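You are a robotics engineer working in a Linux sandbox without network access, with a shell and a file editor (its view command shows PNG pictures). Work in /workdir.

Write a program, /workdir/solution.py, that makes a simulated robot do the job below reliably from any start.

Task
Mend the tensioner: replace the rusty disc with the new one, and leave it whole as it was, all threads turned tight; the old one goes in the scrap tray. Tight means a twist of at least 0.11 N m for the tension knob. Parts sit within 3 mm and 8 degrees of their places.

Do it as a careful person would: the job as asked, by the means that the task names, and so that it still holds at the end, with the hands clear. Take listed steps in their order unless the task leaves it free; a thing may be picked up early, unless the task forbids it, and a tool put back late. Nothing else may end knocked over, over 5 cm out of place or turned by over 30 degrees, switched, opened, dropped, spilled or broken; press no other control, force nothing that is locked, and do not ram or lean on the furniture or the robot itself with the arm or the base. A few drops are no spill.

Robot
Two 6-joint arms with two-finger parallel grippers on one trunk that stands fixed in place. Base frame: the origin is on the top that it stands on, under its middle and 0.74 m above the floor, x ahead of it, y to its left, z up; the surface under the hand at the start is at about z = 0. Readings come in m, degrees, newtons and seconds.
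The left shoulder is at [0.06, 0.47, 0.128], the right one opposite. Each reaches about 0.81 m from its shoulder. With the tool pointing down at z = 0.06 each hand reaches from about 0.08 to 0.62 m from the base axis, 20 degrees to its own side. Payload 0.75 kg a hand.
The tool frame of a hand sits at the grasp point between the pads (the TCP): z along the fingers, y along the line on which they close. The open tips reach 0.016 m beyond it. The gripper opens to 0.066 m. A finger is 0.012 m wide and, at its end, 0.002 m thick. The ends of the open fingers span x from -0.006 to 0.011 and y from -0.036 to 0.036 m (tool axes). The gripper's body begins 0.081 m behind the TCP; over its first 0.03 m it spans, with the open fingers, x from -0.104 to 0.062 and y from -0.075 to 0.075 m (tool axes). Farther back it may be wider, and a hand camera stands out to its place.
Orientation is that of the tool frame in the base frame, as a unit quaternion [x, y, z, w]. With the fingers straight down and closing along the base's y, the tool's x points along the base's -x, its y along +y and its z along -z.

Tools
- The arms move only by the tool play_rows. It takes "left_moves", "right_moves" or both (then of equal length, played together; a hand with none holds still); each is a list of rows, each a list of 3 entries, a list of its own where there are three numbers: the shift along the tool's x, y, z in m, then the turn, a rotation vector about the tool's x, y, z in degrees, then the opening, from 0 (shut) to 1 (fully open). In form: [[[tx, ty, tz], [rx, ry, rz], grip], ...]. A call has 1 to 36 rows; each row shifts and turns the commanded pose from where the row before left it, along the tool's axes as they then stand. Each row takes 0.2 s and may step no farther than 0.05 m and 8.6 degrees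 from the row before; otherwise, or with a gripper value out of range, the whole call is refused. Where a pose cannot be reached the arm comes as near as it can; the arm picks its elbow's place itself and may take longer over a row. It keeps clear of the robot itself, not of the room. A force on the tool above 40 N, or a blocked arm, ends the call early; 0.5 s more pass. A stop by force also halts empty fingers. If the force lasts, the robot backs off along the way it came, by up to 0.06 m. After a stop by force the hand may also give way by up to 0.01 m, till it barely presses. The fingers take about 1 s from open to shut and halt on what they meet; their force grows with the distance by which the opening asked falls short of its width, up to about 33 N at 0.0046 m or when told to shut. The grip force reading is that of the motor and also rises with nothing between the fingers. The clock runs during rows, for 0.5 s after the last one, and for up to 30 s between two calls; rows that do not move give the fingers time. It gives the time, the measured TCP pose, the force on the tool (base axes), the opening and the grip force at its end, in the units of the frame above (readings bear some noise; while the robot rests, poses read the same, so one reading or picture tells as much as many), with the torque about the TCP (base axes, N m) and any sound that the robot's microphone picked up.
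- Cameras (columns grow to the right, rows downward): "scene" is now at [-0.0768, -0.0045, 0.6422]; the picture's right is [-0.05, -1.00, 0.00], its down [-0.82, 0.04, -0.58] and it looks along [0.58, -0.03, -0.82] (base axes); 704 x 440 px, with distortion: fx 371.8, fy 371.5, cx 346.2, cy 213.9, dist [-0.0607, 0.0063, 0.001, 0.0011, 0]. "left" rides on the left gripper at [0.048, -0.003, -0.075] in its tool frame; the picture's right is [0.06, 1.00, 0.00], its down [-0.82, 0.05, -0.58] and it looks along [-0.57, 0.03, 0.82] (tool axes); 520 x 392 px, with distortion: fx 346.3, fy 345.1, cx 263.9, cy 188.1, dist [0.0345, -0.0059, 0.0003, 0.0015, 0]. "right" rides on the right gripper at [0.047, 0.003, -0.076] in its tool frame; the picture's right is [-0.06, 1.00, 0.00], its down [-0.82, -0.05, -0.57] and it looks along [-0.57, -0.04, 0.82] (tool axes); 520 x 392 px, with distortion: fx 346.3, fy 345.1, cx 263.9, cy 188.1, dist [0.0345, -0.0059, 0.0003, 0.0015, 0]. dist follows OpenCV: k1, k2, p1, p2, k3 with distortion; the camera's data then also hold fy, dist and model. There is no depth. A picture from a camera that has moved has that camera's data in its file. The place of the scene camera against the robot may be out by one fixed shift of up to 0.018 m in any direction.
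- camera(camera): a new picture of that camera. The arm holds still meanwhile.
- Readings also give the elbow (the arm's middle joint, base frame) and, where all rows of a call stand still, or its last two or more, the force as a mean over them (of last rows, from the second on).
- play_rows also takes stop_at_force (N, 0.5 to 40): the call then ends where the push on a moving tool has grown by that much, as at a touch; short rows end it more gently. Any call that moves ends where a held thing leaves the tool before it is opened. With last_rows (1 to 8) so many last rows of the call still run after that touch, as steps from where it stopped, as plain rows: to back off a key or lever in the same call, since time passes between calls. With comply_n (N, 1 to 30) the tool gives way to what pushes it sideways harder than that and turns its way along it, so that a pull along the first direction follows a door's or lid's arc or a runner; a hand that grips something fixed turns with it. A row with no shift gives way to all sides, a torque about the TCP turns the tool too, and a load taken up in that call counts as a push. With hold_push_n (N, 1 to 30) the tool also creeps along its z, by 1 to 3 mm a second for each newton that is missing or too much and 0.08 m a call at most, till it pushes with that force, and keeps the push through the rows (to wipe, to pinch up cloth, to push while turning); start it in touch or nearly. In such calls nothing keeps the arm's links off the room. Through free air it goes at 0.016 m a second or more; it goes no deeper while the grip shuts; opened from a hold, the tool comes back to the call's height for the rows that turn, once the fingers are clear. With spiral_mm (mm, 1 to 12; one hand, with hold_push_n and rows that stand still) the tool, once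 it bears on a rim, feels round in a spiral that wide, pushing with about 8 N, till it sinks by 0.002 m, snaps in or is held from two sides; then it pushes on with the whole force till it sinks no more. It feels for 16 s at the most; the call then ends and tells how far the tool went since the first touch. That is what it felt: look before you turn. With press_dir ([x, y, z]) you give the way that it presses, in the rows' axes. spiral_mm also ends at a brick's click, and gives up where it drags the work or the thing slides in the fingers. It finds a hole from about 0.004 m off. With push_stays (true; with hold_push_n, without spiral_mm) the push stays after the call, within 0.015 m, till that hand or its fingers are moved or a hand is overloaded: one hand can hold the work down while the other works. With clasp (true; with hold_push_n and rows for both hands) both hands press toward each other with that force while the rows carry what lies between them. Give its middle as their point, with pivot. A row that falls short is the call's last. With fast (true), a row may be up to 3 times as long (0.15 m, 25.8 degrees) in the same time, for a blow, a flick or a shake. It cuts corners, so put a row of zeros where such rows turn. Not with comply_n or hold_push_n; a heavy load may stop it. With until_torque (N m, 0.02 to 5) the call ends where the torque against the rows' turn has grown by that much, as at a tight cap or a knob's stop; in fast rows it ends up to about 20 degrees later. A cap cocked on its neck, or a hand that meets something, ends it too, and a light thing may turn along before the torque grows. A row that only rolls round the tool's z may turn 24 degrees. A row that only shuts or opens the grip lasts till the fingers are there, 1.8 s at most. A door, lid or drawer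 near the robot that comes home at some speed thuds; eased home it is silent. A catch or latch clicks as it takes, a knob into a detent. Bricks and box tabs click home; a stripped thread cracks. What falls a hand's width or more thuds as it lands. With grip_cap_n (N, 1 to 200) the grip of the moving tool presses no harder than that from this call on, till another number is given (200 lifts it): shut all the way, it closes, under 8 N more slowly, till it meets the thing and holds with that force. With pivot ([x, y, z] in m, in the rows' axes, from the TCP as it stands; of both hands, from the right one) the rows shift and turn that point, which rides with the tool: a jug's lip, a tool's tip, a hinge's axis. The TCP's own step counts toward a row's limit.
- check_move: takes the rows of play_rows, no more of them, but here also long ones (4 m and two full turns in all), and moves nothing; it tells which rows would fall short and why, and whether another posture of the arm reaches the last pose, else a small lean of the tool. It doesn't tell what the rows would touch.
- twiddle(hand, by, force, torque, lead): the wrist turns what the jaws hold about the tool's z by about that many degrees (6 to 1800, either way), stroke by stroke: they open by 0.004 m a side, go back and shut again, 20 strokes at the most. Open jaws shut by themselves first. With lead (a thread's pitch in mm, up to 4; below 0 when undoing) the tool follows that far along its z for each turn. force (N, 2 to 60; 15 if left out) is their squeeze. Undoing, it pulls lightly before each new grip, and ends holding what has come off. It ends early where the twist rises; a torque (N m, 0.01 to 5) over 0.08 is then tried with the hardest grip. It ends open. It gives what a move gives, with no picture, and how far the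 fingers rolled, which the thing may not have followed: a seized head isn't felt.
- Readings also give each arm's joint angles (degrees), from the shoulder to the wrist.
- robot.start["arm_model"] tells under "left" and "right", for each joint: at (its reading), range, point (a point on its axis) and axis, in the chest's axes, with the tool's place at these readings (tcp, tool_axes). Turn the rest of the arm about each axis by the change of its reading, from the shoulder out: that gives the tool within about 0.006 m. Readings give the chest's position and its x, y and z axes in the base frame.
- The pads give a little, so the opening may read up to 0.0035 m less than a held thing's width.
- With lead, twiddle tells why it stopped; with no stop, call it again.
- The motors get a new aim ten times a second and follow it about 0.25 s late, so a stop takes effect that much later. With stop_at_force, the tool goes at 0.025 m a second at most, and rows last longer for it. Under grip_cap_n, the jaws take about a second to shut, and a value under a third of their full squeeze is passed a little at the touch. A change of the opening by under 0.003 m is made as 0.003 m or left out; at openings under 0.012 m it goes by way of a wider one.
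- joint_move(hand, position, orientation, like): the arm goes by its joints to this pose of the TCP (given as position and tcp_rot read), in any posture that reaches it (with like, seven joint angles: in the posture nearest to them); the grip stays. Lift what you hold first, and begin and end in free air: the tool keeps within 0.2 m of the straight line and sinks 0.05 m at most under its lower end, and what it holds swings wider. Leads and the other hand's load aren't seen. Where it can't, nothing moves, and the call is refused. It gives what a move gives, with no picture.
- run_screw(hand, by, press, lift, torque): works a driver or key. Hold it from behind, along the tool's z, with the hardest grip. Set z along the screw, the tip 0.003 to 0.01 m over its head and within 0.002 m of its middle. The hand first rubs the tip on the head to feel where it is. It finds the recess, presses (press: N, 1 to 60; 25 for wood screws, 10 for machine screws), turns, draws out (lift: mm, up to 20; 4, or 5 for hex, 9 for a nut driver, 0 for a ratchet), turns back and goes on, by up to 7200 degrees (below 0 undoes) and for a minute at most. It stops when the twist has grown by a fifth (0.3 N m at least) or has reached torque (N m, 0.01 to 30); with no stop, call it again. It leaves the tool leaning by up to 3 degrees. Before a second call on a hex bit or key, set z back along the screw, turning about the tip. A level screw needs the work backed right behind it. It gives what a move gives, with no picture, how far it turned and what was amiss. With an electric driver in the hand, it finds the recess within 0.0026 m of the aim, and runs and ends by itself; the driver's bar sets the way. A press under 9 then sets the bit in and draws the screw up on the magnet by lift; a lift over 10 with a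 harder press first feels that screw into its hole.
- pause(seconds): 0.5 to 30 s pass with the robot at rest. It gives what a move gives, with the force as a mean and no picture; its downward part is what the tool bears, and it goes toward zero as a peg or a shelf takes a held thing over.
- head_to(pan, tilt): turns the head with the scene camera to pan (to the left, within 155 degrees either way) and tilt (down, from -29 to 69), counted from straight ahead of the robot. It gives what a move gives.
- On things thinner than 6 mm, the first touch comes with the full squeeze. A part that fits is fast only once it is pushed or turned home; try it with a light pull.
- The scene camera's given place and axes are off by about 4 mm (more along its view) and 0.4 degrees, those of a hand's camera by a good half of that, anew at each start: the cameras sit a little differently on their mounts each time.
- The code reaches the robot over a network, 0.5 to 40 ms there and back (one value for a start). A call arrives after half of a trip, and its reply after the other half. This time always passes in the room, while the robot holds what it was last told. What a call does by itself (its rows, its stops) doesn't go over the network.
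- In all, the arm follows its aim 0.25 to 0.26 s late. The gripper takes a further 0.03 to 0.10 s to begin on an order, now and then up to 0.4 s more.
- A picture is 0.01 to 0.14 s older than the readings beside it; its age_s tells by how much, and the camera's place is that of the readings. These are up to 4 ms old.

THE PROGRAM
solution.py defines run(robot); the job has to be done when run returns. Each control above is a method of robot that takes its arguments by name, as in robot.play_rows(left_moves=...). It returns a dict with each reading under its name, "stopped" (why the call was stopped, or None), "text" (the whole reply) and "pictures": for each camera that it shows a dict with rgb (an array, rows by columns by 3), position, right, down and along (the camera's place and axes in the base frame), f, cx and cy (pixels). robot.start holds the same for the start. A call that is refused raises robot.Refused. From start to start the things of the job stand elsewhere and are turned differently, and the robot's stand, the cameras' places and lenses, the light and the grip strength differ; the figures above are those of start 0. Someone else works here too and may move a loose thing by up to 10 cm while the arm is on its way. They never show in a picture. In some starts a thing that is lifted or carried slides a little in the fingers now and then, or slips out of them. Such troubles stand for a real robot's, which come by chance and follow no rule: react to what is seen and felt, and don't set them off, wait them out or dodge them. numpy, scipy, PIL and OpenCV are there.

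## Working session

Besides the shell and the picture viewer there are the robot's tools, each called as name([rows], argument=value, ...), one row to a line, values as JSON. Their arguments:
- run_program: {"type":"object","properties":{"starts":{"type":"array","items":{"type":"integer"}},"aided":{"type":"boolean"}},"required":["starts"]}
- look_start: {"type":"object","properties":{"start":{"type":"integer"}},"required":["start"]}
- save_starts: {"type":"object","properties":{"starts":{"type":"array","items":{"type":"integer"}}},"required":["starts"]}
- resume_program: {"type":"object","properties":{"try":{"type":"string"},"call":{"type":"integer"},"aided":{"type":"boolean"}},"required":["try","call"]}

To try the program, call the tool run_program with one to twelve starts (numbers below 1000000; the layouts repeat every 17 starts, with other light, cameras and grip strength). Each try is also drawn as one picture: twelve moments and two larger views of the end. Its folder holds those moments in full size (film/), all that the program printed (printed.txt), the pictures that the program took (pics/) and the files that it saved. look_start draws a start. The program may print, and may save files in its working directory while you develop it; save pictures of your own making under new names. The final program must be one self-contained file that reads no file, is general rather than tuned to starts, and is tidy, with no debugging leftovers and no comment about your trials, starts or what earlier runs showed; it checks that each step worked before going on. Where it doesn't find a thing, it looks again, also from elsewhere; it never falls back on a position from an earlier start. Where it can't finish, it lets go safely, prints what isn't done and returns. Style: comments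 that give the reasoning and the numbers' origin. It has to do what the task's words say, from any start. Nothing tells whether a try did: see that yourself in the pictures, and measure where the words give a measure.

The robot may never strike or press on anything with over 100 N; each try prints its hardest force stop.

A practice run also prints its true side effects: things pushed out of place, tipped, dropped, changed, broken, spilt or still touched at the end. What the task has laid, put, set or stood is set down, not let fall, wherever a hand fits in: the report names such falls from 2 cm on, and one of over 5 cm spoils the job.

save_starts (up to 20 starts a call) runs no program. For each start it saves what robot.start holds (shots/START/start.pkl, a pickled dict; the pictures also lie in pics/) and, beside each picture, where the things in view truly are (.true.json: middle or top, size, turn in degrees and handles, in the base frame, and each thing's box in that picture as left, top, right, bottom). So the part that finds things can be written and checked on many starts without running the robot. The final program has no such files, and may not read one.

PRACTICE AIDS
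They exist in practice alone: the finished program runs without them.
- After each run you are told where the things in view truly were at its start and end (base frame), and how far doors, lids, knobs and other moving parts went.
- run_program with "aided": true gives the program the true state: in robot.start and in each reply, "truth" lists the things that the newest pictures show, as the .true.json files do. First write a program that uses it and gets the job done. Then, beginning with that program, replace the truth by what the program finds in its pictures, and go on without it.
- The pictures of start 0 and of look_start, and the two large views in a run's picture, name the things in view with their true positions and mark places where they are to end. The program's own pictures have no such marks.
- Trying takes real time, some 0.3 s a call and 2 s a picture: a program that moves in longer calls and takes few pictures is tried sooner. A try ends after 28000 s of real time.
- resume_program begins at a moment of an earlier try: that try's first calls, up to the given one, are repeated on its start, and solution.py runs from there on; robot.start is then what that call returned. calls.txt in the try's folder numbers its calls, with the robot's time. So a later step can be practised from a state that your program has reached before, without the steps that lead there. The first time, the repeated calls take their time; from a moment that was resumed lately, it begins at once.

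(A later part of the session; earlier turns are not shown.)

View /workdir/pics/m0.png

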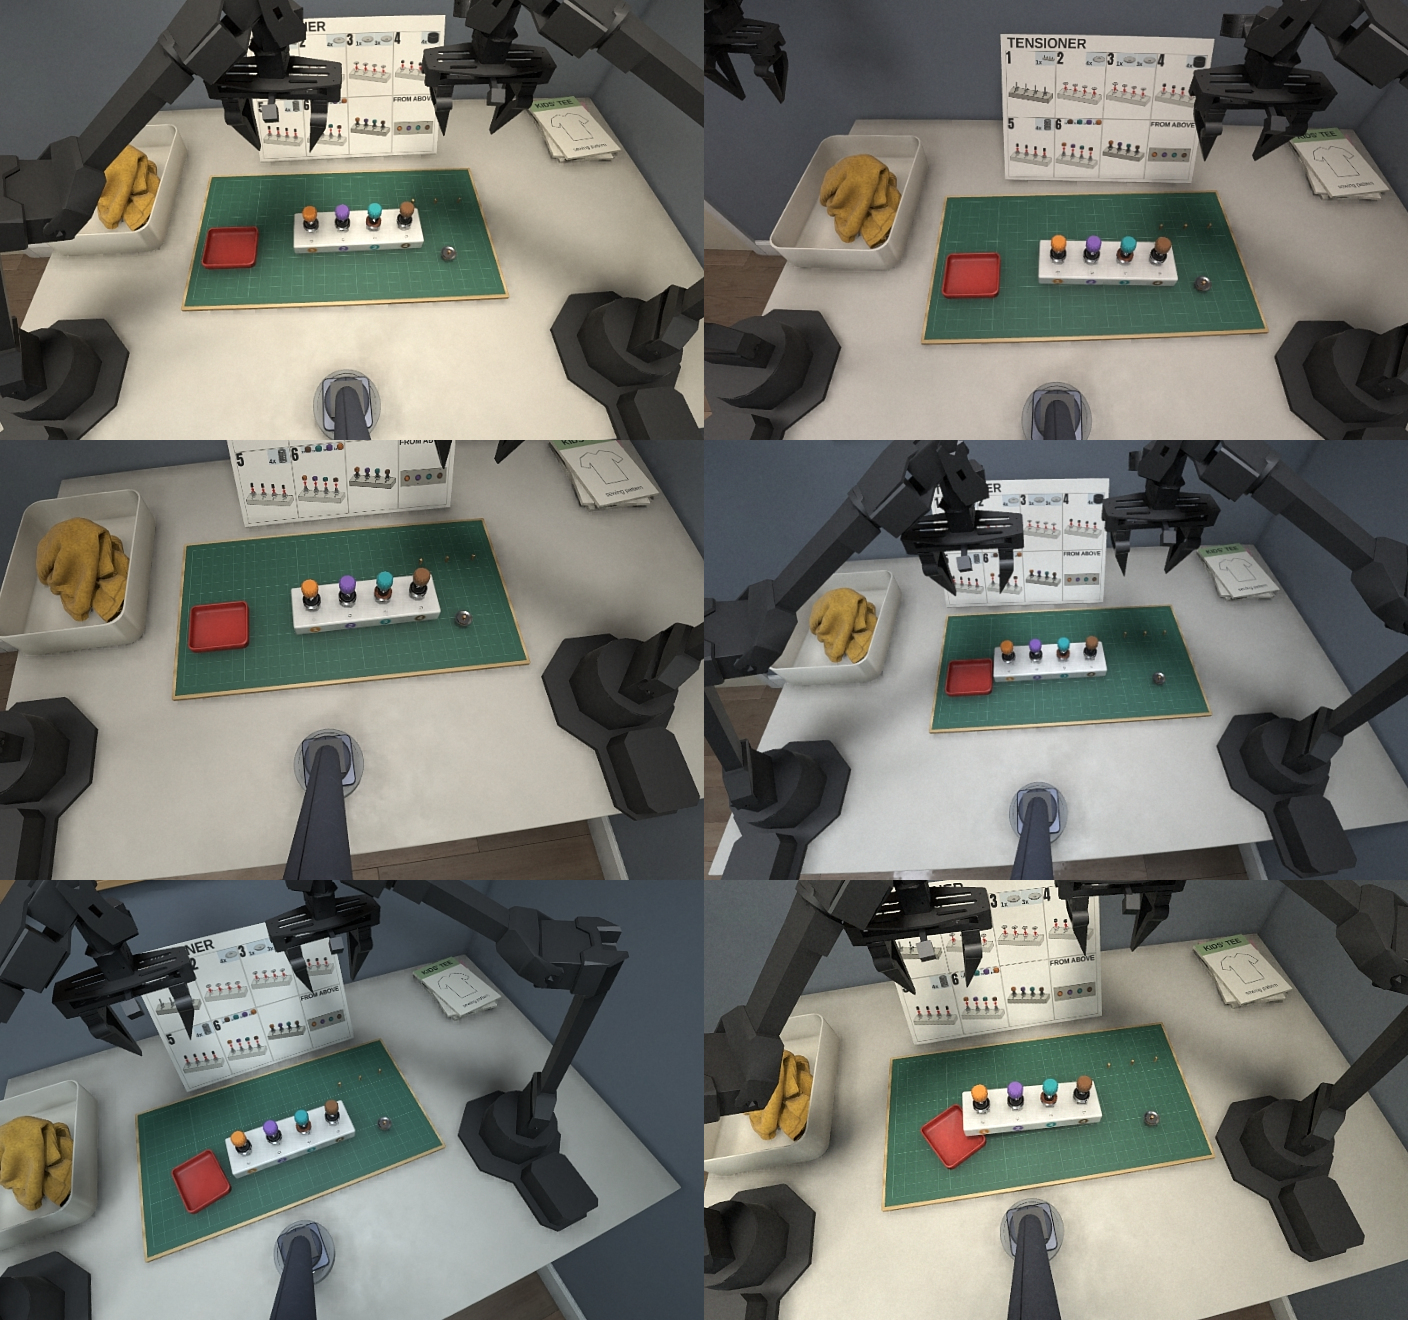

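View /workdir/pics/m6.png

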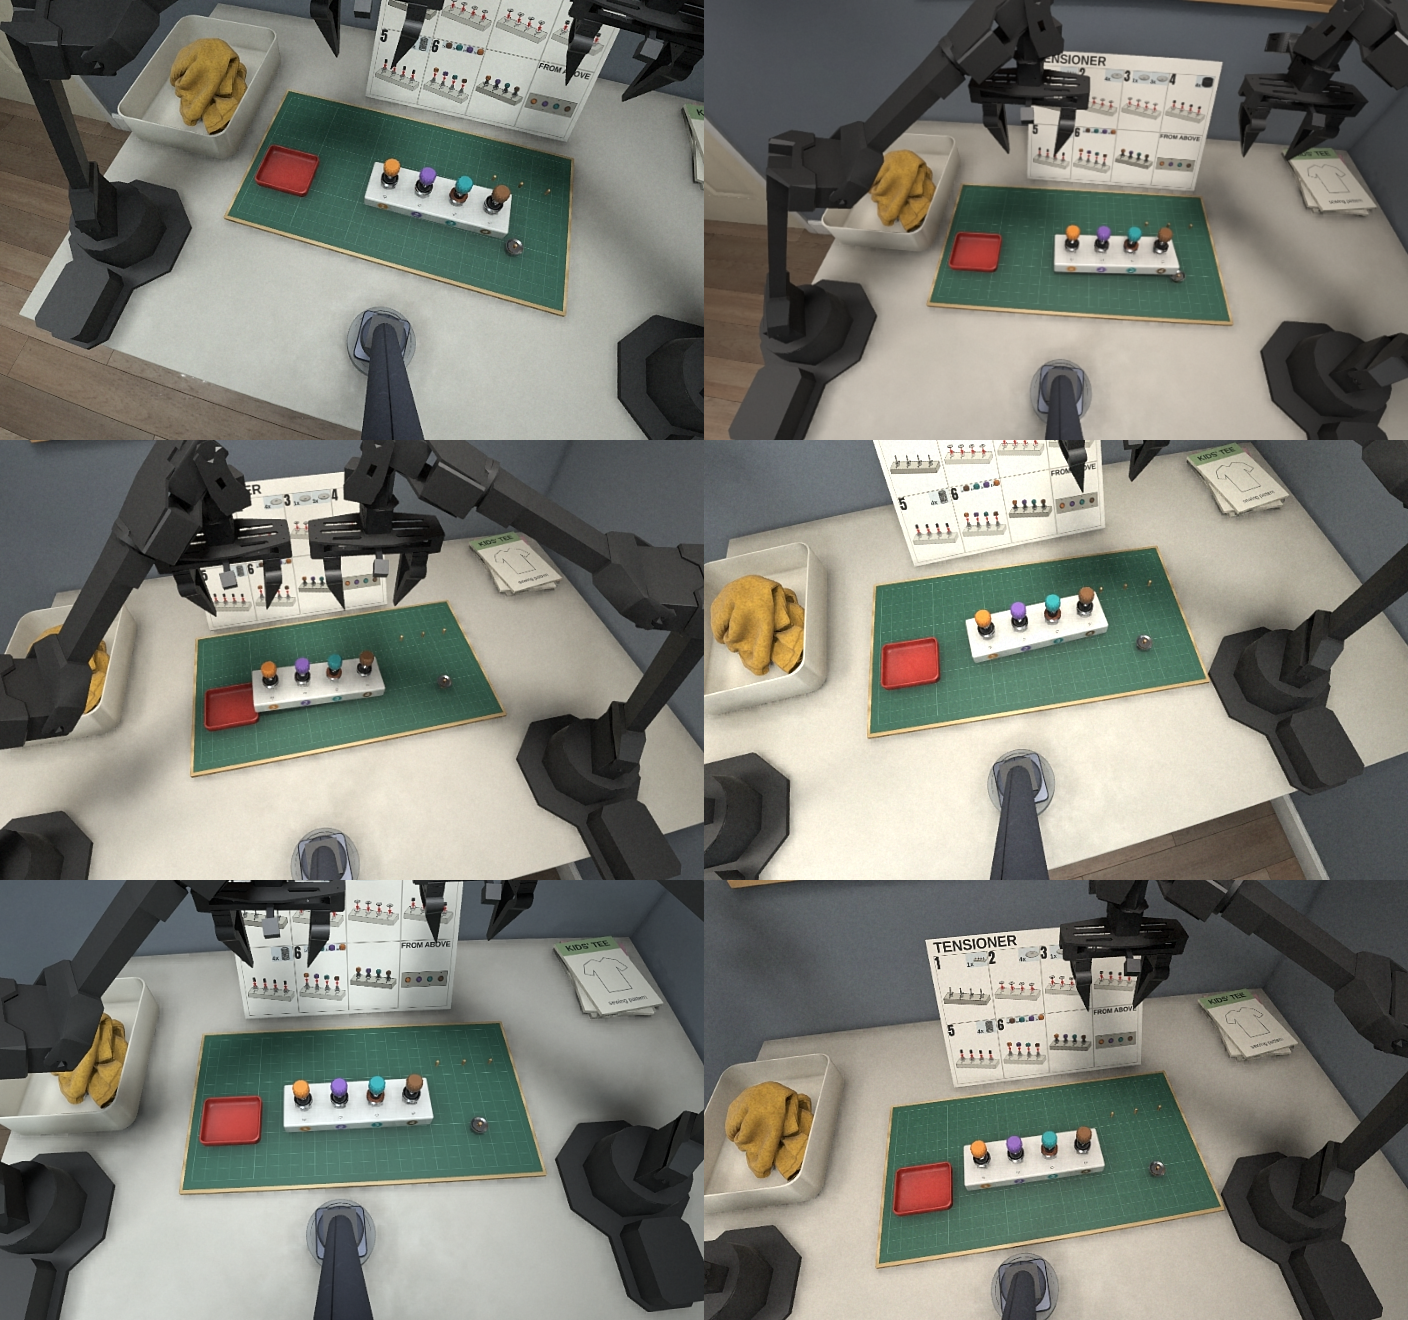

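View /workdir/pics/m12.png

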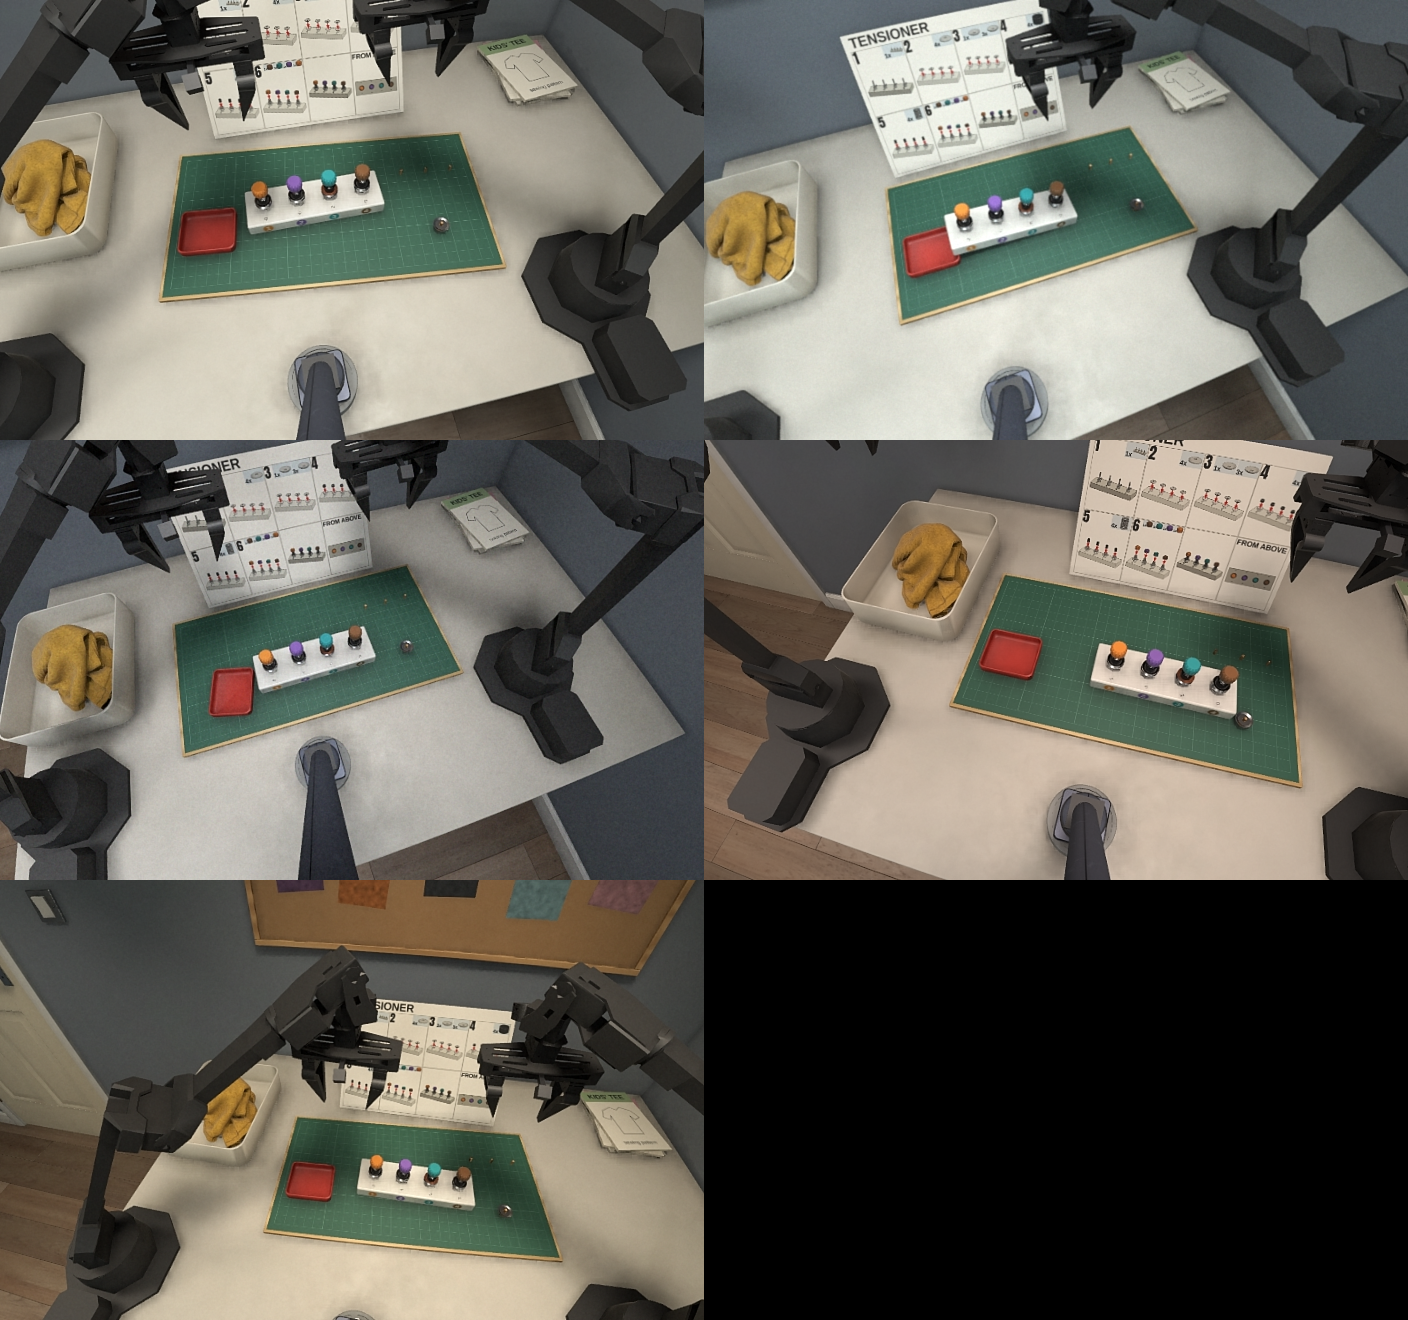

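```bash
cd /workdir; python3 -c "
import pickle, json, cv2, numpy as np
out=[]
for s,(x,y) in [(1,(320,200)),(7,(340,200)),(5,(240,180)),(13,(220,150))]:
    d=pickle.load(open(f'shots/{s}/start.pkl','rb'))
    im=d['pictures']['scene']['rgb'][:,:,::-1]
    out.append(cv2.resize(im[y:y+110,x:x+230],None,fx=3.5,fy=3.5,interpolation=cv2.INTER_CUBIC))
cv2.imwrite('pics/z.png',np.vstack([np.hstack(out[:2]),np.hstack(out[2:])]))
"
cat > solution.py <<'E'
import numpy as np, pickle
from scipy.spatial.transform import Rotation as Rot

def run(robot):
    st = robot.start
    for t in st['truth'] if isinstance(st['truth'], list) else [st['truth']]:
        print(t)
    state = {'r': st}
    cmd = {h: [np.array(st[h+'_position']), Rot.from_quat(st[h+'_tcp_rot'])] for h in ('left','right')}
    def go(h, p, R, g=1.0, step=0.03):
        p0, R0 = cmd[h]
        p = np.array(p)
        rv = (R0.inv()*R).as_rotvec()
        n = int(max(1, np.ceil(np.linalg.norm(p-p0)/step), np.ceil(np.degrees(np.linalg.norm(rv))/7)))
        rows=[]
        for i in range(n):
            Ri = R0*Rot.from_rotvec(rv*i/n)
            rows.append([list(Ri.inv().apply((p-p0)/n)), list(np.degrees(rv)/n), g])
        r = robot.play_rows(**{h+'_moves': rows})
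        cmd[h]=[p,R]
        print(r['text'])
        print(list(r['pictures']))
        return r
    def down(yaw=0, pitch=0):
        return Rot.from_euler('z', yaw, degrees=True)*Rot.from_euler('y', 180+pitch, degrees=True)
    P = np.array([0.265,-0.12,0.09])
    go('right', P+[0,0,0.08], down())
    robot.camera(camera='right')
    go('right', P+[0,0,0.03], down())
    robot.camera(camera='right')
    go('right', P+[-0.06,0,0.03], down())
    robot.camera(camera='right')
    go('right', P+[-0.07,0,-0.01], down(0,-25))
    robot.camera(camera='right')
    go('right', P+[-0.07,0,0.05], down(0,0))
    go('right', [0.20,-0.265,0.08], down())
    robot.camera(camera='right')
    go('right', [0.20,-0.265,0.05], down(0,-15))
    robot.camera(camera='right')
    go('right', [0.20,-0.265,0.15], down(0,0))
    go('right', [0.34,-0.27,0.10], down(0,0))
    robot.camera(camera='right')
    go('right', [0.34,-0.27,0.2], down(0,0))
    go('right', [0.30,-0.05,0.2], down(0,-35))
    robot.camera(camera='right')
    go('right', [0.37,-0.05,0.15], down(0,-45))
    robot.camera(camera='right')
    robot.camera(camera='scene')
E
```

```text
(no output)
```

View /workdir/pics/z.png

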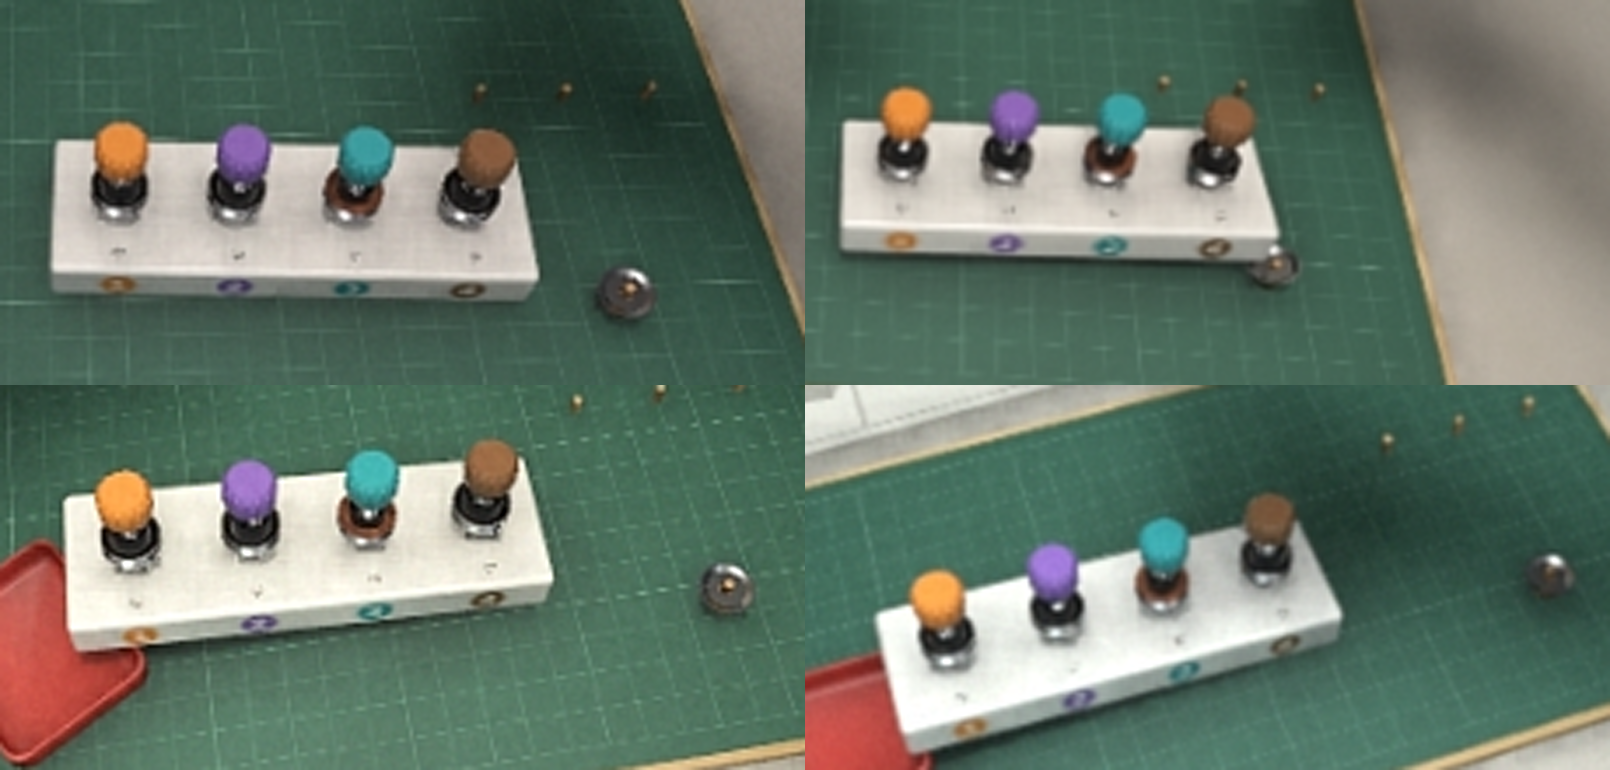

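run_program(starts=[1], aided=true)

```text
start 1: the program ran to its end; ended at 17 s after 22 calls; force stops 0; side effects: none; picture: runs/002_start1/film.png
truly, at the start (base frame, m): tensioner deck middle [0.265, -0.09, 0.051], turned -90.0 degrees; disc middle [0.265, 0.0, 0.053], turned -90.0 degrees; disc middle [0.265, 0.0, 0.057], turned -90.0 degrees; spring cup middle [0.265, 0.0, 0.062], turned -90.0 degrees; disc middle [0.265, -0.06, 0.053], turned -90.0 degrees; disc middle [0.265, -0.06, 0.057], turned -90.0 degrees; spring cup middle [0.265, -0.06, 0.062], turned -90.0 degrees; tension spring middle [0.265, -0.06, 0.071], turned -90.0 degrees; disc middle [0.265, -0.12, 0.053], turned -90.0 degrees; new disc middle [0.227, -0.265, 0.021], turned 93.0 degrees; spring cup middle [0.265, -0.12, 0.062], turned -90.0 degrees; disc middle [0.265, -0.18, 0.053], turned -90.0 degrees; disc middle [0.265, -0.18, 0.057], turned -90.0 degrees; spring cup middle [0.265, -0.18, 0.062], turned -90.0 degrees; tension knob middle [0.265, 0.0, 0.09], turned -90.0 degrees; tension knob middle [0.265, -0.06, 0.09], turned -90.0 degrees
truly, at the end (base frame, m): tensioner deck middle [0.265, -0.09, 0.051], turned -90.0 degrees; disc middle [0.265, 0.0, 0.053], turned -90.0 degrees; disc middle [0.265, 0.0, 0.057], turned -90.0 degrees; spring cup middle [0.265, 0.0, 0.062], turned -90.0 degrees; disc middle [0.265, -0.06, 0.053], turned -90.0 degrees; disc middle [0.265, -0.06, 0.057], turned -90.0 degrees; spring cup middle [0.265, -0.06, 0.062], turned -90.0 degrees; disc middle [0.265, -0.12, 0.053], turned -90.0 degrees; new disc middle [0.227, -0.265, 0.021], turned 93.0 degrees; spring cup middle [0.265, -0.12, 0.062], turned -90.0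 degrees; disc middle [0.265, -0.18, 0.053], turned -90.0 degrees; disc middle [0.265, -0.18, 0.057], turned -90.0 degrees; spring cup middle [0.265, -0.18, 0.062], turned -90.0 degrees; tension knob middle [0.265, 0.0, 0.09], turned -90.0 degrees; tension knob middle [0.265, -0.06, 0.09], turned -90.0 degrees; tension knob middle [0.265, -0.12, 0.09], turned -90.0 degrees
], [0.0, 1.0, 0.0], [0.0, 0.0, 1.0]]
head pan, tilt: [1.2, 53.7]
[]
time: 13.4
left_position: [0.3972, 0.4694, 0.304]
left_tcp_rot: [0.0, 1.0, 0.001, -0.004]
left_contact_force: [0.0, 0.1, -0.2]
left_ft_torque: [-0.01, 0.04, -0.02]
left_grip_width: 0.066
left_finger_force: 0.0
left_joint angles: [0.1, -2.1, 0.0, 77.9, -0.1, 104.8, 0.1]
left_elbow: [0.108, 0.47, 0.4299]
right_position: [0.3594, -0.2684, 0.178]
right_tcp_rot: [-0.001, 0.996, -0.004, -0.092]
right_contact_force: [-0.2, 0.1, -2.2]
right_ft_torque: [0.1, -0.06, -0.01]
right_grip_width: 0.066
right_finger_force: 0.0
right_joint angles: [31.2, 7.0, 0.0, 91.5, 5.0, 90.8, 30.6]
right_elbow: [0.1419, -0.4211, 0.4189]
right joints allow a turn about the tool's z of: [140.0, -200.0]
chest position: [0.0001, 0.0, 0.1279]
chest axes: [[1.0, 0.0, 0.0], [0.0, 1.0, 0.0], [0.0, 0.0, 1.0]]
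head pan, tilt: [1.2, 53.7]
[]
time: 15.6
left_position: [0.3972, 0.4694, 0.304]
left_tcp_rot: [0.0, 1.0, 0.001, -0.004]
left_contact_force: [0.0, 0.0, 0.7]
left_ft_torque: [-0.03, 0.0, -0.01]
left_grip_width: 0.066
left_finger_force: 0.2
left_joint angles: [0.1, -2.1, 0.0, 77.9, -0.1, 104.8, 0.1]
left_elbow: [0.108, 0.47, 0.4299]
right_position: [0.3181, -0.0534, 0.1959]
right_tcp_rot: [-0.001, 0.975, 0.0, 0.224]
right_contact_force: [-1.8, -4.6, -2.1]
right_ft_torque: [-0.02, 0.02, 0.04]
right_grip_width: 0.066
right_finger_force: 0.1
right_joint angles: [67.7, 18.4, 0.0, 75.1, -24.4, 77.3, 71.0]
right_elbow: [0.1171, -0.33, 0.3941]
right joints allow a turn about the tool's z of: [100.0, -240.0]
chest position: [0.0001, 0.0, 0.1279]
chest axes: [[1.0, 0.0, 0.0], [0.0, 1.0, 0.0], [0.0, 0.0, 1.0]]
head pan, tilt: [1.2, 53.7]
[]
time: 16.7
left_position: [0.3972, 0.4693, 0.304]
left_tcp_rot: [0.0, 1.0, 0.001, -0.004]
left_contact_force: [0.0, 0.6, 0.9]
left_ft_torque: [0.01, 0.03, -0.01]
left_grip_width: 0.066
left_finger_force: 0.1
left_joint angles: [0.1, -2.1, 0.0, 77.9, -0.1, 104.8, 0.1]
left_elbow: [0.108, 0.47, 0.4299]
right_position: [0.3804, -0.0479, 0.1431]
right_tcp_rot: [0.001, 0.951, 0.001, 0.309]
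right_contact_force: [0.0, 0.7, 2.3]
right_ft_torque: [-0.07, 0.09, -0.03]
right_grip_width: 0.066
right_finger_force: 0.0
right_joint angles: [64.3, 24.1, 0.0, 79.9, -36.1, 63.6, 77.3]
right_elbow: [0.137, -0.3112, 0.3769]
right joints allow a turn about the tool's z of: [90.0, -250.0]
chest position: [0.0001, 0.0, 0.1279]
chest axes: [[1.0, 0.0, 0.0], [0.0, 1.0, 0.0], [0.0, 0.0, 1.0]]
head pan, tilt: [1.2, 53.7]
[]
```

```bash
cd /workdir; ls -R runs | head -60; cat runs/002_start1/calls.txt; grep -v "^left\|chest\|head\|elbow" runs/002_start1/printed.txt | cut -c1-260
```

```text
runs:
002_start1

runs/002_start1:
calls.txt
film
film.png
pics
printed.txt
solution.py

runs/002_start1/film:
00_0s.png
01_0s.png
02_6s.png
03_6s.png
04_6s.png
05_12s.png
06_12s.png
07_17s.png
08_17s.png
09_17s.png
10_17s.png
11_17s.png

runs/002_start1/pics:
000_left.json
000_left.png
000_right.json
000_right.png
000_scene.json
000_scene.png
002_right.json
002_right.png
004_right.json
004_right.png
006_right.json
006_right.png
008_right.json
008_right.png
012_right.json
012_right.png
014_right.json
014_right.png
018_right.json
018_right.png
021_right.json
021_right.png
023_right.json
023_right.png
024_scene.json
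024_scene.png
1 1.7 s play_rows
2 1.8 s camera
3 2.7 s play_rows
4 2.8 s camera
5 3.7 s play_rows
6 3.7 s camera
7 4.9 s play_rows
8 4.9 s camera
9 6.2 s play_rows
10 8.0 s play_rows
11 8.0 s camera
12 9.2 s play_rows
13 9.2 s camera
14 10.5 s play_rows
15 12.1 s play_rows
16 12.1 s camera
17 13.4 s play_rows
18 15.6 s play_rows
19 15.6 s camera
20 16.7 s play_rows
21 16.8 s camera
22 16.8 s camera
{'name': 'tensioner deck', 'centre': [0.265, -0.09, 0.051], 'size': [0.25, 0.08, 0.084], 'yaw': -90.0, 'tilt': 0, 'foot_top_z': [0.009, 0.093]}
{'name': 'disc', 'centre': [0.265, 0.0, 0.053], 'size': [0.031, 0.029, 0.004], 'yaw': -90.0, 'tilt': 180, 'foot_top_z': [0.051, 0.055]}
{'name': 'disc', 'centre': [0.265, 0.0, 0.057], 'size': [0.031, 0.029, 0.004], 'yaw': -90.0, 'tilt': 0, 'foot_top_z': [0.055, 0.059]}
{'name': 'spring cup', 'centre': [0.265, 0.0, 0.062], 'size': [0.02, 0.02, 0.011], 'yaw': -90.0, 'tilt': 0, 'foot_top_z': [0.057, 0.068]}
{'name': 'disc', 'centre': [0.265, -0.06, 0.053], 'size': [0.031, 0.029, 0.004], 'yaw': -90.0, 'tilt': 180, 'foot_top_z': [0.051, 0.055]}
{'name': 'disc', 'centre': [0.265, -0.06, 0.057], 'size': [0.031, 0.029, 0.004], 'yaw': -90.0, 'tilt': 0, 'foot_top_z': [0.055, 0.059]}
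{'name': 'spring cup', 'centre': [0.265, -0.06, 0.062], 'size': [0.02, 0.02, 0.011], 'yaw': -90.0, 'tilt': 0, 'foot_top_z': [0.057, 0.068]}
{'name': 'tension spring', 'centre': [0.265, -0.06, 0.071], 'size': [0.014, 0.014, 0.022], 'yaw': -90.0, 'tilt': 0, 'foot_top_z': [0.06, 0.082]}
{'name': 'disc', 'centre': [0.265, -0.12, 0.053], 'size': [0.031, 0.029, 0.004], 'yaw': -90.0, 'tilt': 180, 'foot_top_z': [0.051, 0.055]}
{'name': 'new disc', 'centre': [0.227, -0.265, 0.021], 'size': [0.031, 0.029, 0.004], 'yaw': 93.0, 'tilt': 0, 'foot_top_z': [0.019, 0.023]}
{'name': 'spring cup', 'centre': [0.265, -0.12, 0.062], 'size': [0.02, 0.02, 0.011], 'yaw': -90.0, 'tilt': 0, 'foot_top_z': [0.057, 0.068]}
{'name': 'disc', 'centre': [0.265, -0.18, 0.053], 'size': [0.031, 0.029, 0.004], 'yaw': -90.0, 'tilt': 180, 'foot_top_z': [0.051, 0.055]}
{'name': 'disc', 'centre': [0.265, -0.18, 0.057], 'size': [0.031, 0.029, 0.004], 'yaw': -90.0, 'tilt': 0, 'foot_top_z': [0.055, 0.059]}
{'name': 'spring cup', 'centre': [0.265, -0.18, 0.062], 'size': [0.02, 0.02, 0.011], 'yaw': -90.0, 'tilt': 0, 'foot_top_z': [0.057, 0.068]}
{'name': 'tension knob', 'centre': [0.265, 0.0, 0.09], 'size': [0.027, 0.026, 0.017], 'yaw': -90.0, 'tilt': 0, 'foot_top_z': [0.082, 0.099]}
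{'name': 'tension knob', 'centre': [0.265, -0.06, 0.09], 'size': [0.027, 0.026, 0.017], 'yaw': -90.0, 'tilt': 0, 'foot_top_z': [0.082, 0.099]}
time: 1.7
right_position: [0.2654, -0.1197, 0.1762]
right_tcp_rot: [0.001, 1.0, 0.005, 0.003]
right_contact_force: [0.2, 0.6, 2.2]
right_ft_torque: [-0.08, 0.08, 0.01]
right_grip_width: 0.066
right_finger_force: 0.1
right_joint angles: [59.6, 9.1, 0.0, 88.3, 0.1, 81.9, 59.7]
right joints allow a turn about the tool's z of: [110.0, -230.0]
[]
time: 2.7
right_position: [0.2658, -0.1187, 0.1265]
right_tcp_rot: [0.001, 1.0, 0.005, 0.004]
right_contact_force: [0.2, 0.1, 1.2]
right_ft_torque: [-0.03, 0.1, 0.0]
right_grip_width: 0.066
right_finger_force: 0.1
right_joint angles: [59.6, 11.3, 0.0, 95.2, 0.0, 72.9, 59.7]
right joints allow a turn about the tool's z of: [110.0, -230.0]
[]
time: 3.7
right_position: [0.2067, -0.1191, 0.1111]
right_tcp_rot: [0.002, 1.0, -0.01, -0.004]
right_contact_force: [1.4, 3.9, 0.1]
right_ft_torque: [-0.07, 0.06, 0.0]
right_grip_width: 0.066
right_finger_force: 0.0
right_joint angles: [67.4, 8.6, 0.0, 101.9, -0.1, 70.8, 67.5]
right joints allow a turn about the tool's z of: [100.0, -240.0]
[]
time: 4.9
right_position: [0.1998, -0.1196, 0.0879]
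right_tcp_rot: [0.001, 0.99, -0.012, 0.138]
right_contact_force: [1.4, 3.7, 0.2]
right_ft_torque: [-0.06, 0.02, 0.0]
right_grip_width: 0.066
right_finger_force: 0.1
right_joint angles: [76.5, 7.5, 0.0, 109.7, -17.9, 61.5, 85.0]
right hand out of reach, approached as far as the arm can: row 3 (row 3: the arm would meet the robot's body; short by 0.004 m and 3.0 degrees)
right joints allow a turn about the tool's z of: [90.0, -260.0]
[]
time: 6.2
right_position: [0.2072, -0.1219, 0.1535]
right_tcp_rot: [-0.001, 0.998, 0.0, -0.071]
right_contact_force: [-1.5, -3.1, -0.8]
right_ft_torque: [0.04, -0.07, -0.01]
right_grip_width: 0.066
right_finger_force: 0.1
right_joint angles: [63.3, 7.3, 0.0, 95.6, 7.4, 80.9, 61.7]
right joints allow a turn about the tool's z of: [110.0, -230.0]
[]
time: 8.0
right_position: [0.2022, -0.2631, 0.0908]
right_tcp_rot: [0.0, 0.997, -0.004, -0.081]
right_contact_force: [1.6, 1.8, 0.3]
right_ft_torque: [-0.04, 0.08, -0.03]
right_grip_width: 0.066
right_finger_force: 0.0
right_joint angles: [50.0, -9.3, 0.0, 128.4, 7.5, 67.5, 46.7]
right joints allow a turn about the tool's z of: [120.0, -220.0]
[]
time: 9.2
right_position: [0.1986, -0.2646, 0.0622]
right_tcp_rot: [0.003, 0.999, -0.004, 0.049]
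right_contact_force: [1.3, 3.6, 0.5]
right_ft_torque: [-0.05, 0.02, 0.0]
right_grip_width: 0.066
right_finger_force: 0.0
right_joint angles: [60.0, -12.4, 0.0, 137.6, -6.3, 52.6, 64.0]
right joints allow a turn about the tool's z of: [110.0, -240.0]
[]
time: 10.5
right_position: [0.2137, -0.2673, 0.1598]
right_tcp_rot: [-0.002, 0.997, -0.003, -0.075]
right_contact_force: [-0.3, -0.9, -1.3]
right_ft_torque: [0.03, -0.05, -0.03]
right_grip_width: 0.066
right_finger_force: 0.1
right_joint angles: [48.0, -14.1, 0.0, 118.8, 6.2, 81.4, 46.5]
right joints allow a turn about the tool's z of: [120.0, -220.0]
[]
time: 12.1
right_position: [0.3398, -0.2705, 0.0934]
right_tcp_rot: [0.001, 0.997, 0.002, -0.08]
right_contact_force: [-2.5, -1.5, -0.7]
right_ft_torque: [-0.06, 0.11, -0.01]
right_grip_width: 0.066
right_finger_force: 0.0
right_joint angles: [32.5, 7.4, 0.0, 107.6, 5.4, 72.7, 30.6]
right joints allow a turn about the tool's z of: [140.0, -200.0]
[]
time: 13.4
right_position: [0.3594, -0.2684, 0.178]
right_tcp_rot: [-0.001, 0.996, -0.004, -0.092]
right_contact_force: [-0.2, 0.1, -2.2]
right_ft_torque: [0.1, -0.06, -0.01]
right_grip_width: 0.066
right_finger_force: 0.0
right_joint angles: [31.2, 7.0, 0.0, 91.5, 5.0, 90.8, 30.6]
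right joints allow a turn about the tool's z of: [140.0, -200.0]
[]
time: 15.6
right_position: [0.3181, -0.0534, 0.1959]
right_tcp_rot: [-0.001, 0.975, 0.0, 0.224]
right_contact_force: [-1.8, -4.6, -2.1]
right_ft_torque: [-0.02, 0.02, 0.04]
right_grip_width: 0.066
right_finger_force: 0.1
right_joint angles: [67.7, 18.4, 0.0, 75.1, -24.4, 77.3, 71.0]
right joints allow a turn about the tool's z of: [100.0, -240.0]
[]
time: 16.7
right_position: [0.3804, -0.0479, 0.1431]
right_tcp_rot: [0.001, 0.951, 0.001, 0.309]
right_contact_force: [0.0, 0.7, 2.3]
right_ft_torque: [-0.07, 0.09, -0.03]
right_grip_width: 0.066
right_finger_force: 0.0
right_joint angles: [64.3, 24.1, 0.0, 79.9, -36.1, 63.6, 77.3]
right joints allow a turn about the tool's z of: [90.0, -250.0]
[]
```

View /workdir/runs/002_start1/film.png

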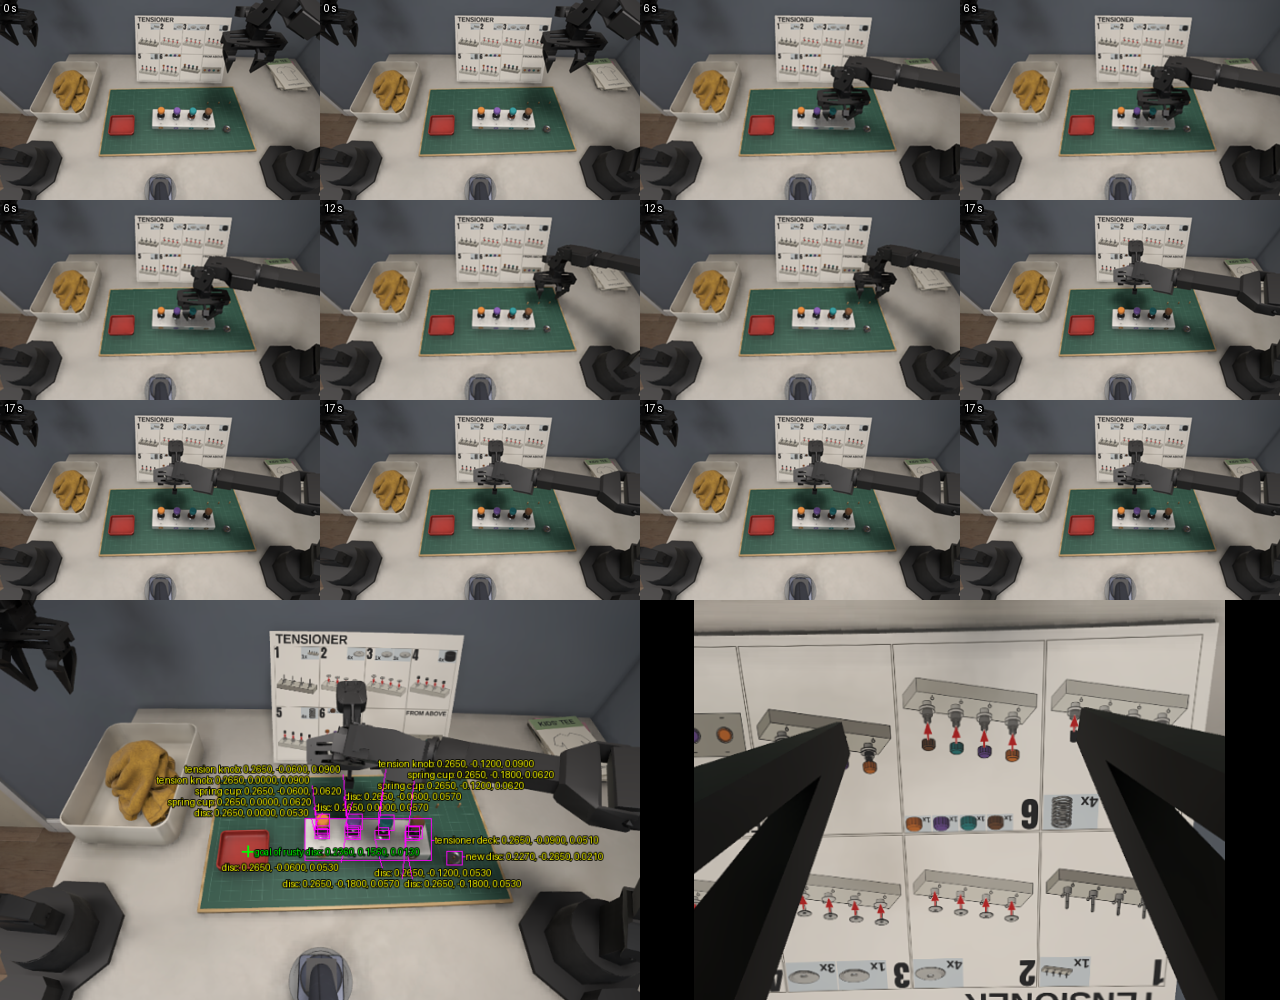

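```bash
cd /workdir; cat > mont.py <<'E'
import sys, cv2, numpy as np
# mont.py out cols scale files...
out, cols, sc = sys.argv[1], int(sys.argv[2]), float(sys.argv[3])
ims=[]
for f in sys.argv[4:]:
    im=cv2.imread(f)
    im=cv2.resize(im,None,fx=sc,fy=sc,interpolation=cv2.INTER_CUBIC if sc>1 else cv2.INTER_AREA)
    cv2.putText(im,f.split('/')[-1][:-4],(3,14),0,0.5,(0,255,255),1)
    ims.append(im)
H=max(i.shape[0] for i in ims);W=max(i.shape[1] for i in ims)
ims=[cv2.copyMakeBorder(i,0,H-i.shape[0],0,W-i.shape[1],cv2.BORDER_CONSTANT) for i in ims]
while len(ims)%cols: ims.append(np.zeros_like(ims[0]))
cv2.imwrite(out,np.vstack([np.hstack(ims[i:i+cols]) for i in range(0,len(ims),cols)]))
E
python3 mont.py pics/a.png 2 1.5 runs/002_start1/pics/{004,006,008,012,014,018}_right.png
```

```text
(no output)
```

View /workdir/pics/a.png

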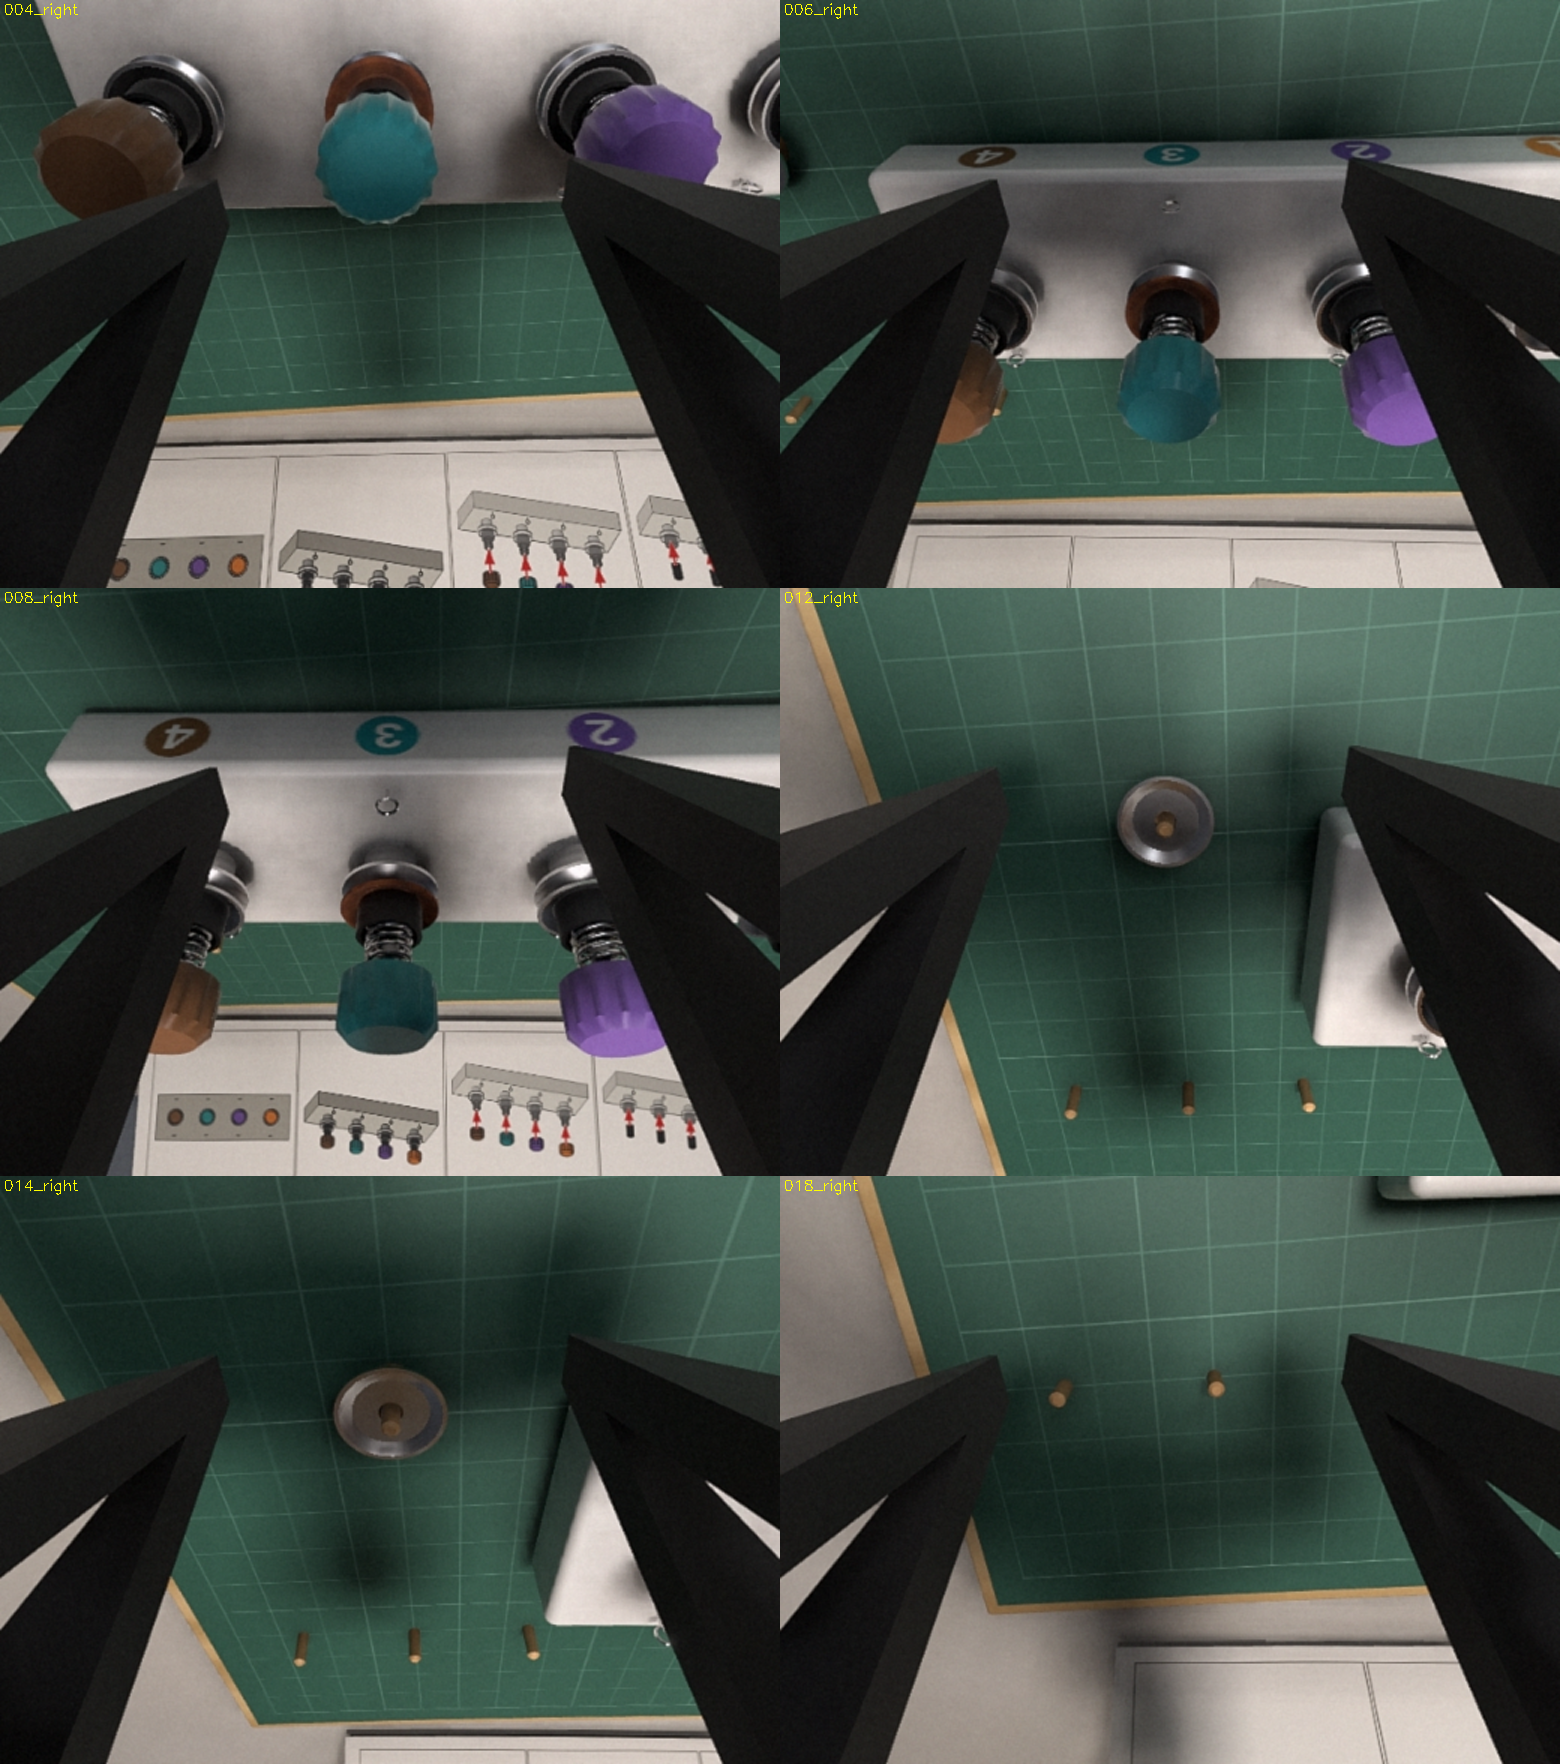

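save_starts(starts=[17,18,19,20,21,22,23,24,25,26,27,28,29,30,31,32,33,41,58,1007])

```text
shots/17: start.pkl, pics/000_scene.true.json, pics/000_right.true.json, pics/000_left.true.json
shots/18: start.pkl, pics/000_scene.true.json, pics/000_right.true.json, pics/000_left.true.json
shots/19: start.pkl, pics/000_scene.true.json, pics/000_right.true.json, pics/000_left.true.json
shots/20: start.pkl, pics/000_scene.true.json, pics/000_right.true.json, pics/000_left.true.json
shots/21: start.pkl, pics/000_scene.true.json, pics/000_right.true.json, pics/000_left.true.json
shots/22: start.pkl, pics/000_scene.true.json, pics/000_right.true.json, pics/000_left.true.json
shots/23: start.pkl, pics/000_scene.true.json, pics/000_right.true.json, pics/000_left.true.json
shots/24: start.pkl, pics/000_scene.true.json, pics/000_right.true.json, pics/000_left.true.json
shots/25: start.pkl, pics/000_scene.true.json, pics/000_right.true.json, pics/000_left.true.json
shots/26: start.pkl, pics/000_scene.true.json, pics/000_right.true.json, pics/000_left.true.json
shots/27: start.pkl, pics/000_scene.true.json, pics/000_right.true.json, pics/000_left.true.json
shots/28: start.pkl, pics/000_scene.true.json, pics/000_right.true.json, pics/000_left.true.json
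shots/29: start.pkl, pics/000_scene.true.json, pics/000_right.true.json, pics/000_left.true.json
shots/30: start.pkl, pics/000_scene.true.json, pics/000_right.true.json, pics/000_left.true.json
shots/31: start.pkl, pics/000_scene.true.json, pics/000_right.true.json, pics/000_left.true.json
shots/32: start.pkl, pics/000_scene.true.json, pics/000_right.true.json, pics/000_left.true.json
shots/33: start.pkl, pics/000_scene.true.json, pics/000_right.true.json, pics/000_left.true.json
shots/41: start.pkl, pics/000_scene.true.json, pics/000_right.true.json, pics/000_left.true.json
shots/58: start.pkl, pics/000_scene.true.json, pics/000_right.true.json, pics/000_left.true.json
shots/1007: start.pkl, pics/000_scene.true.json, pics/000_right.true.json, pics/000_left.true.json
```

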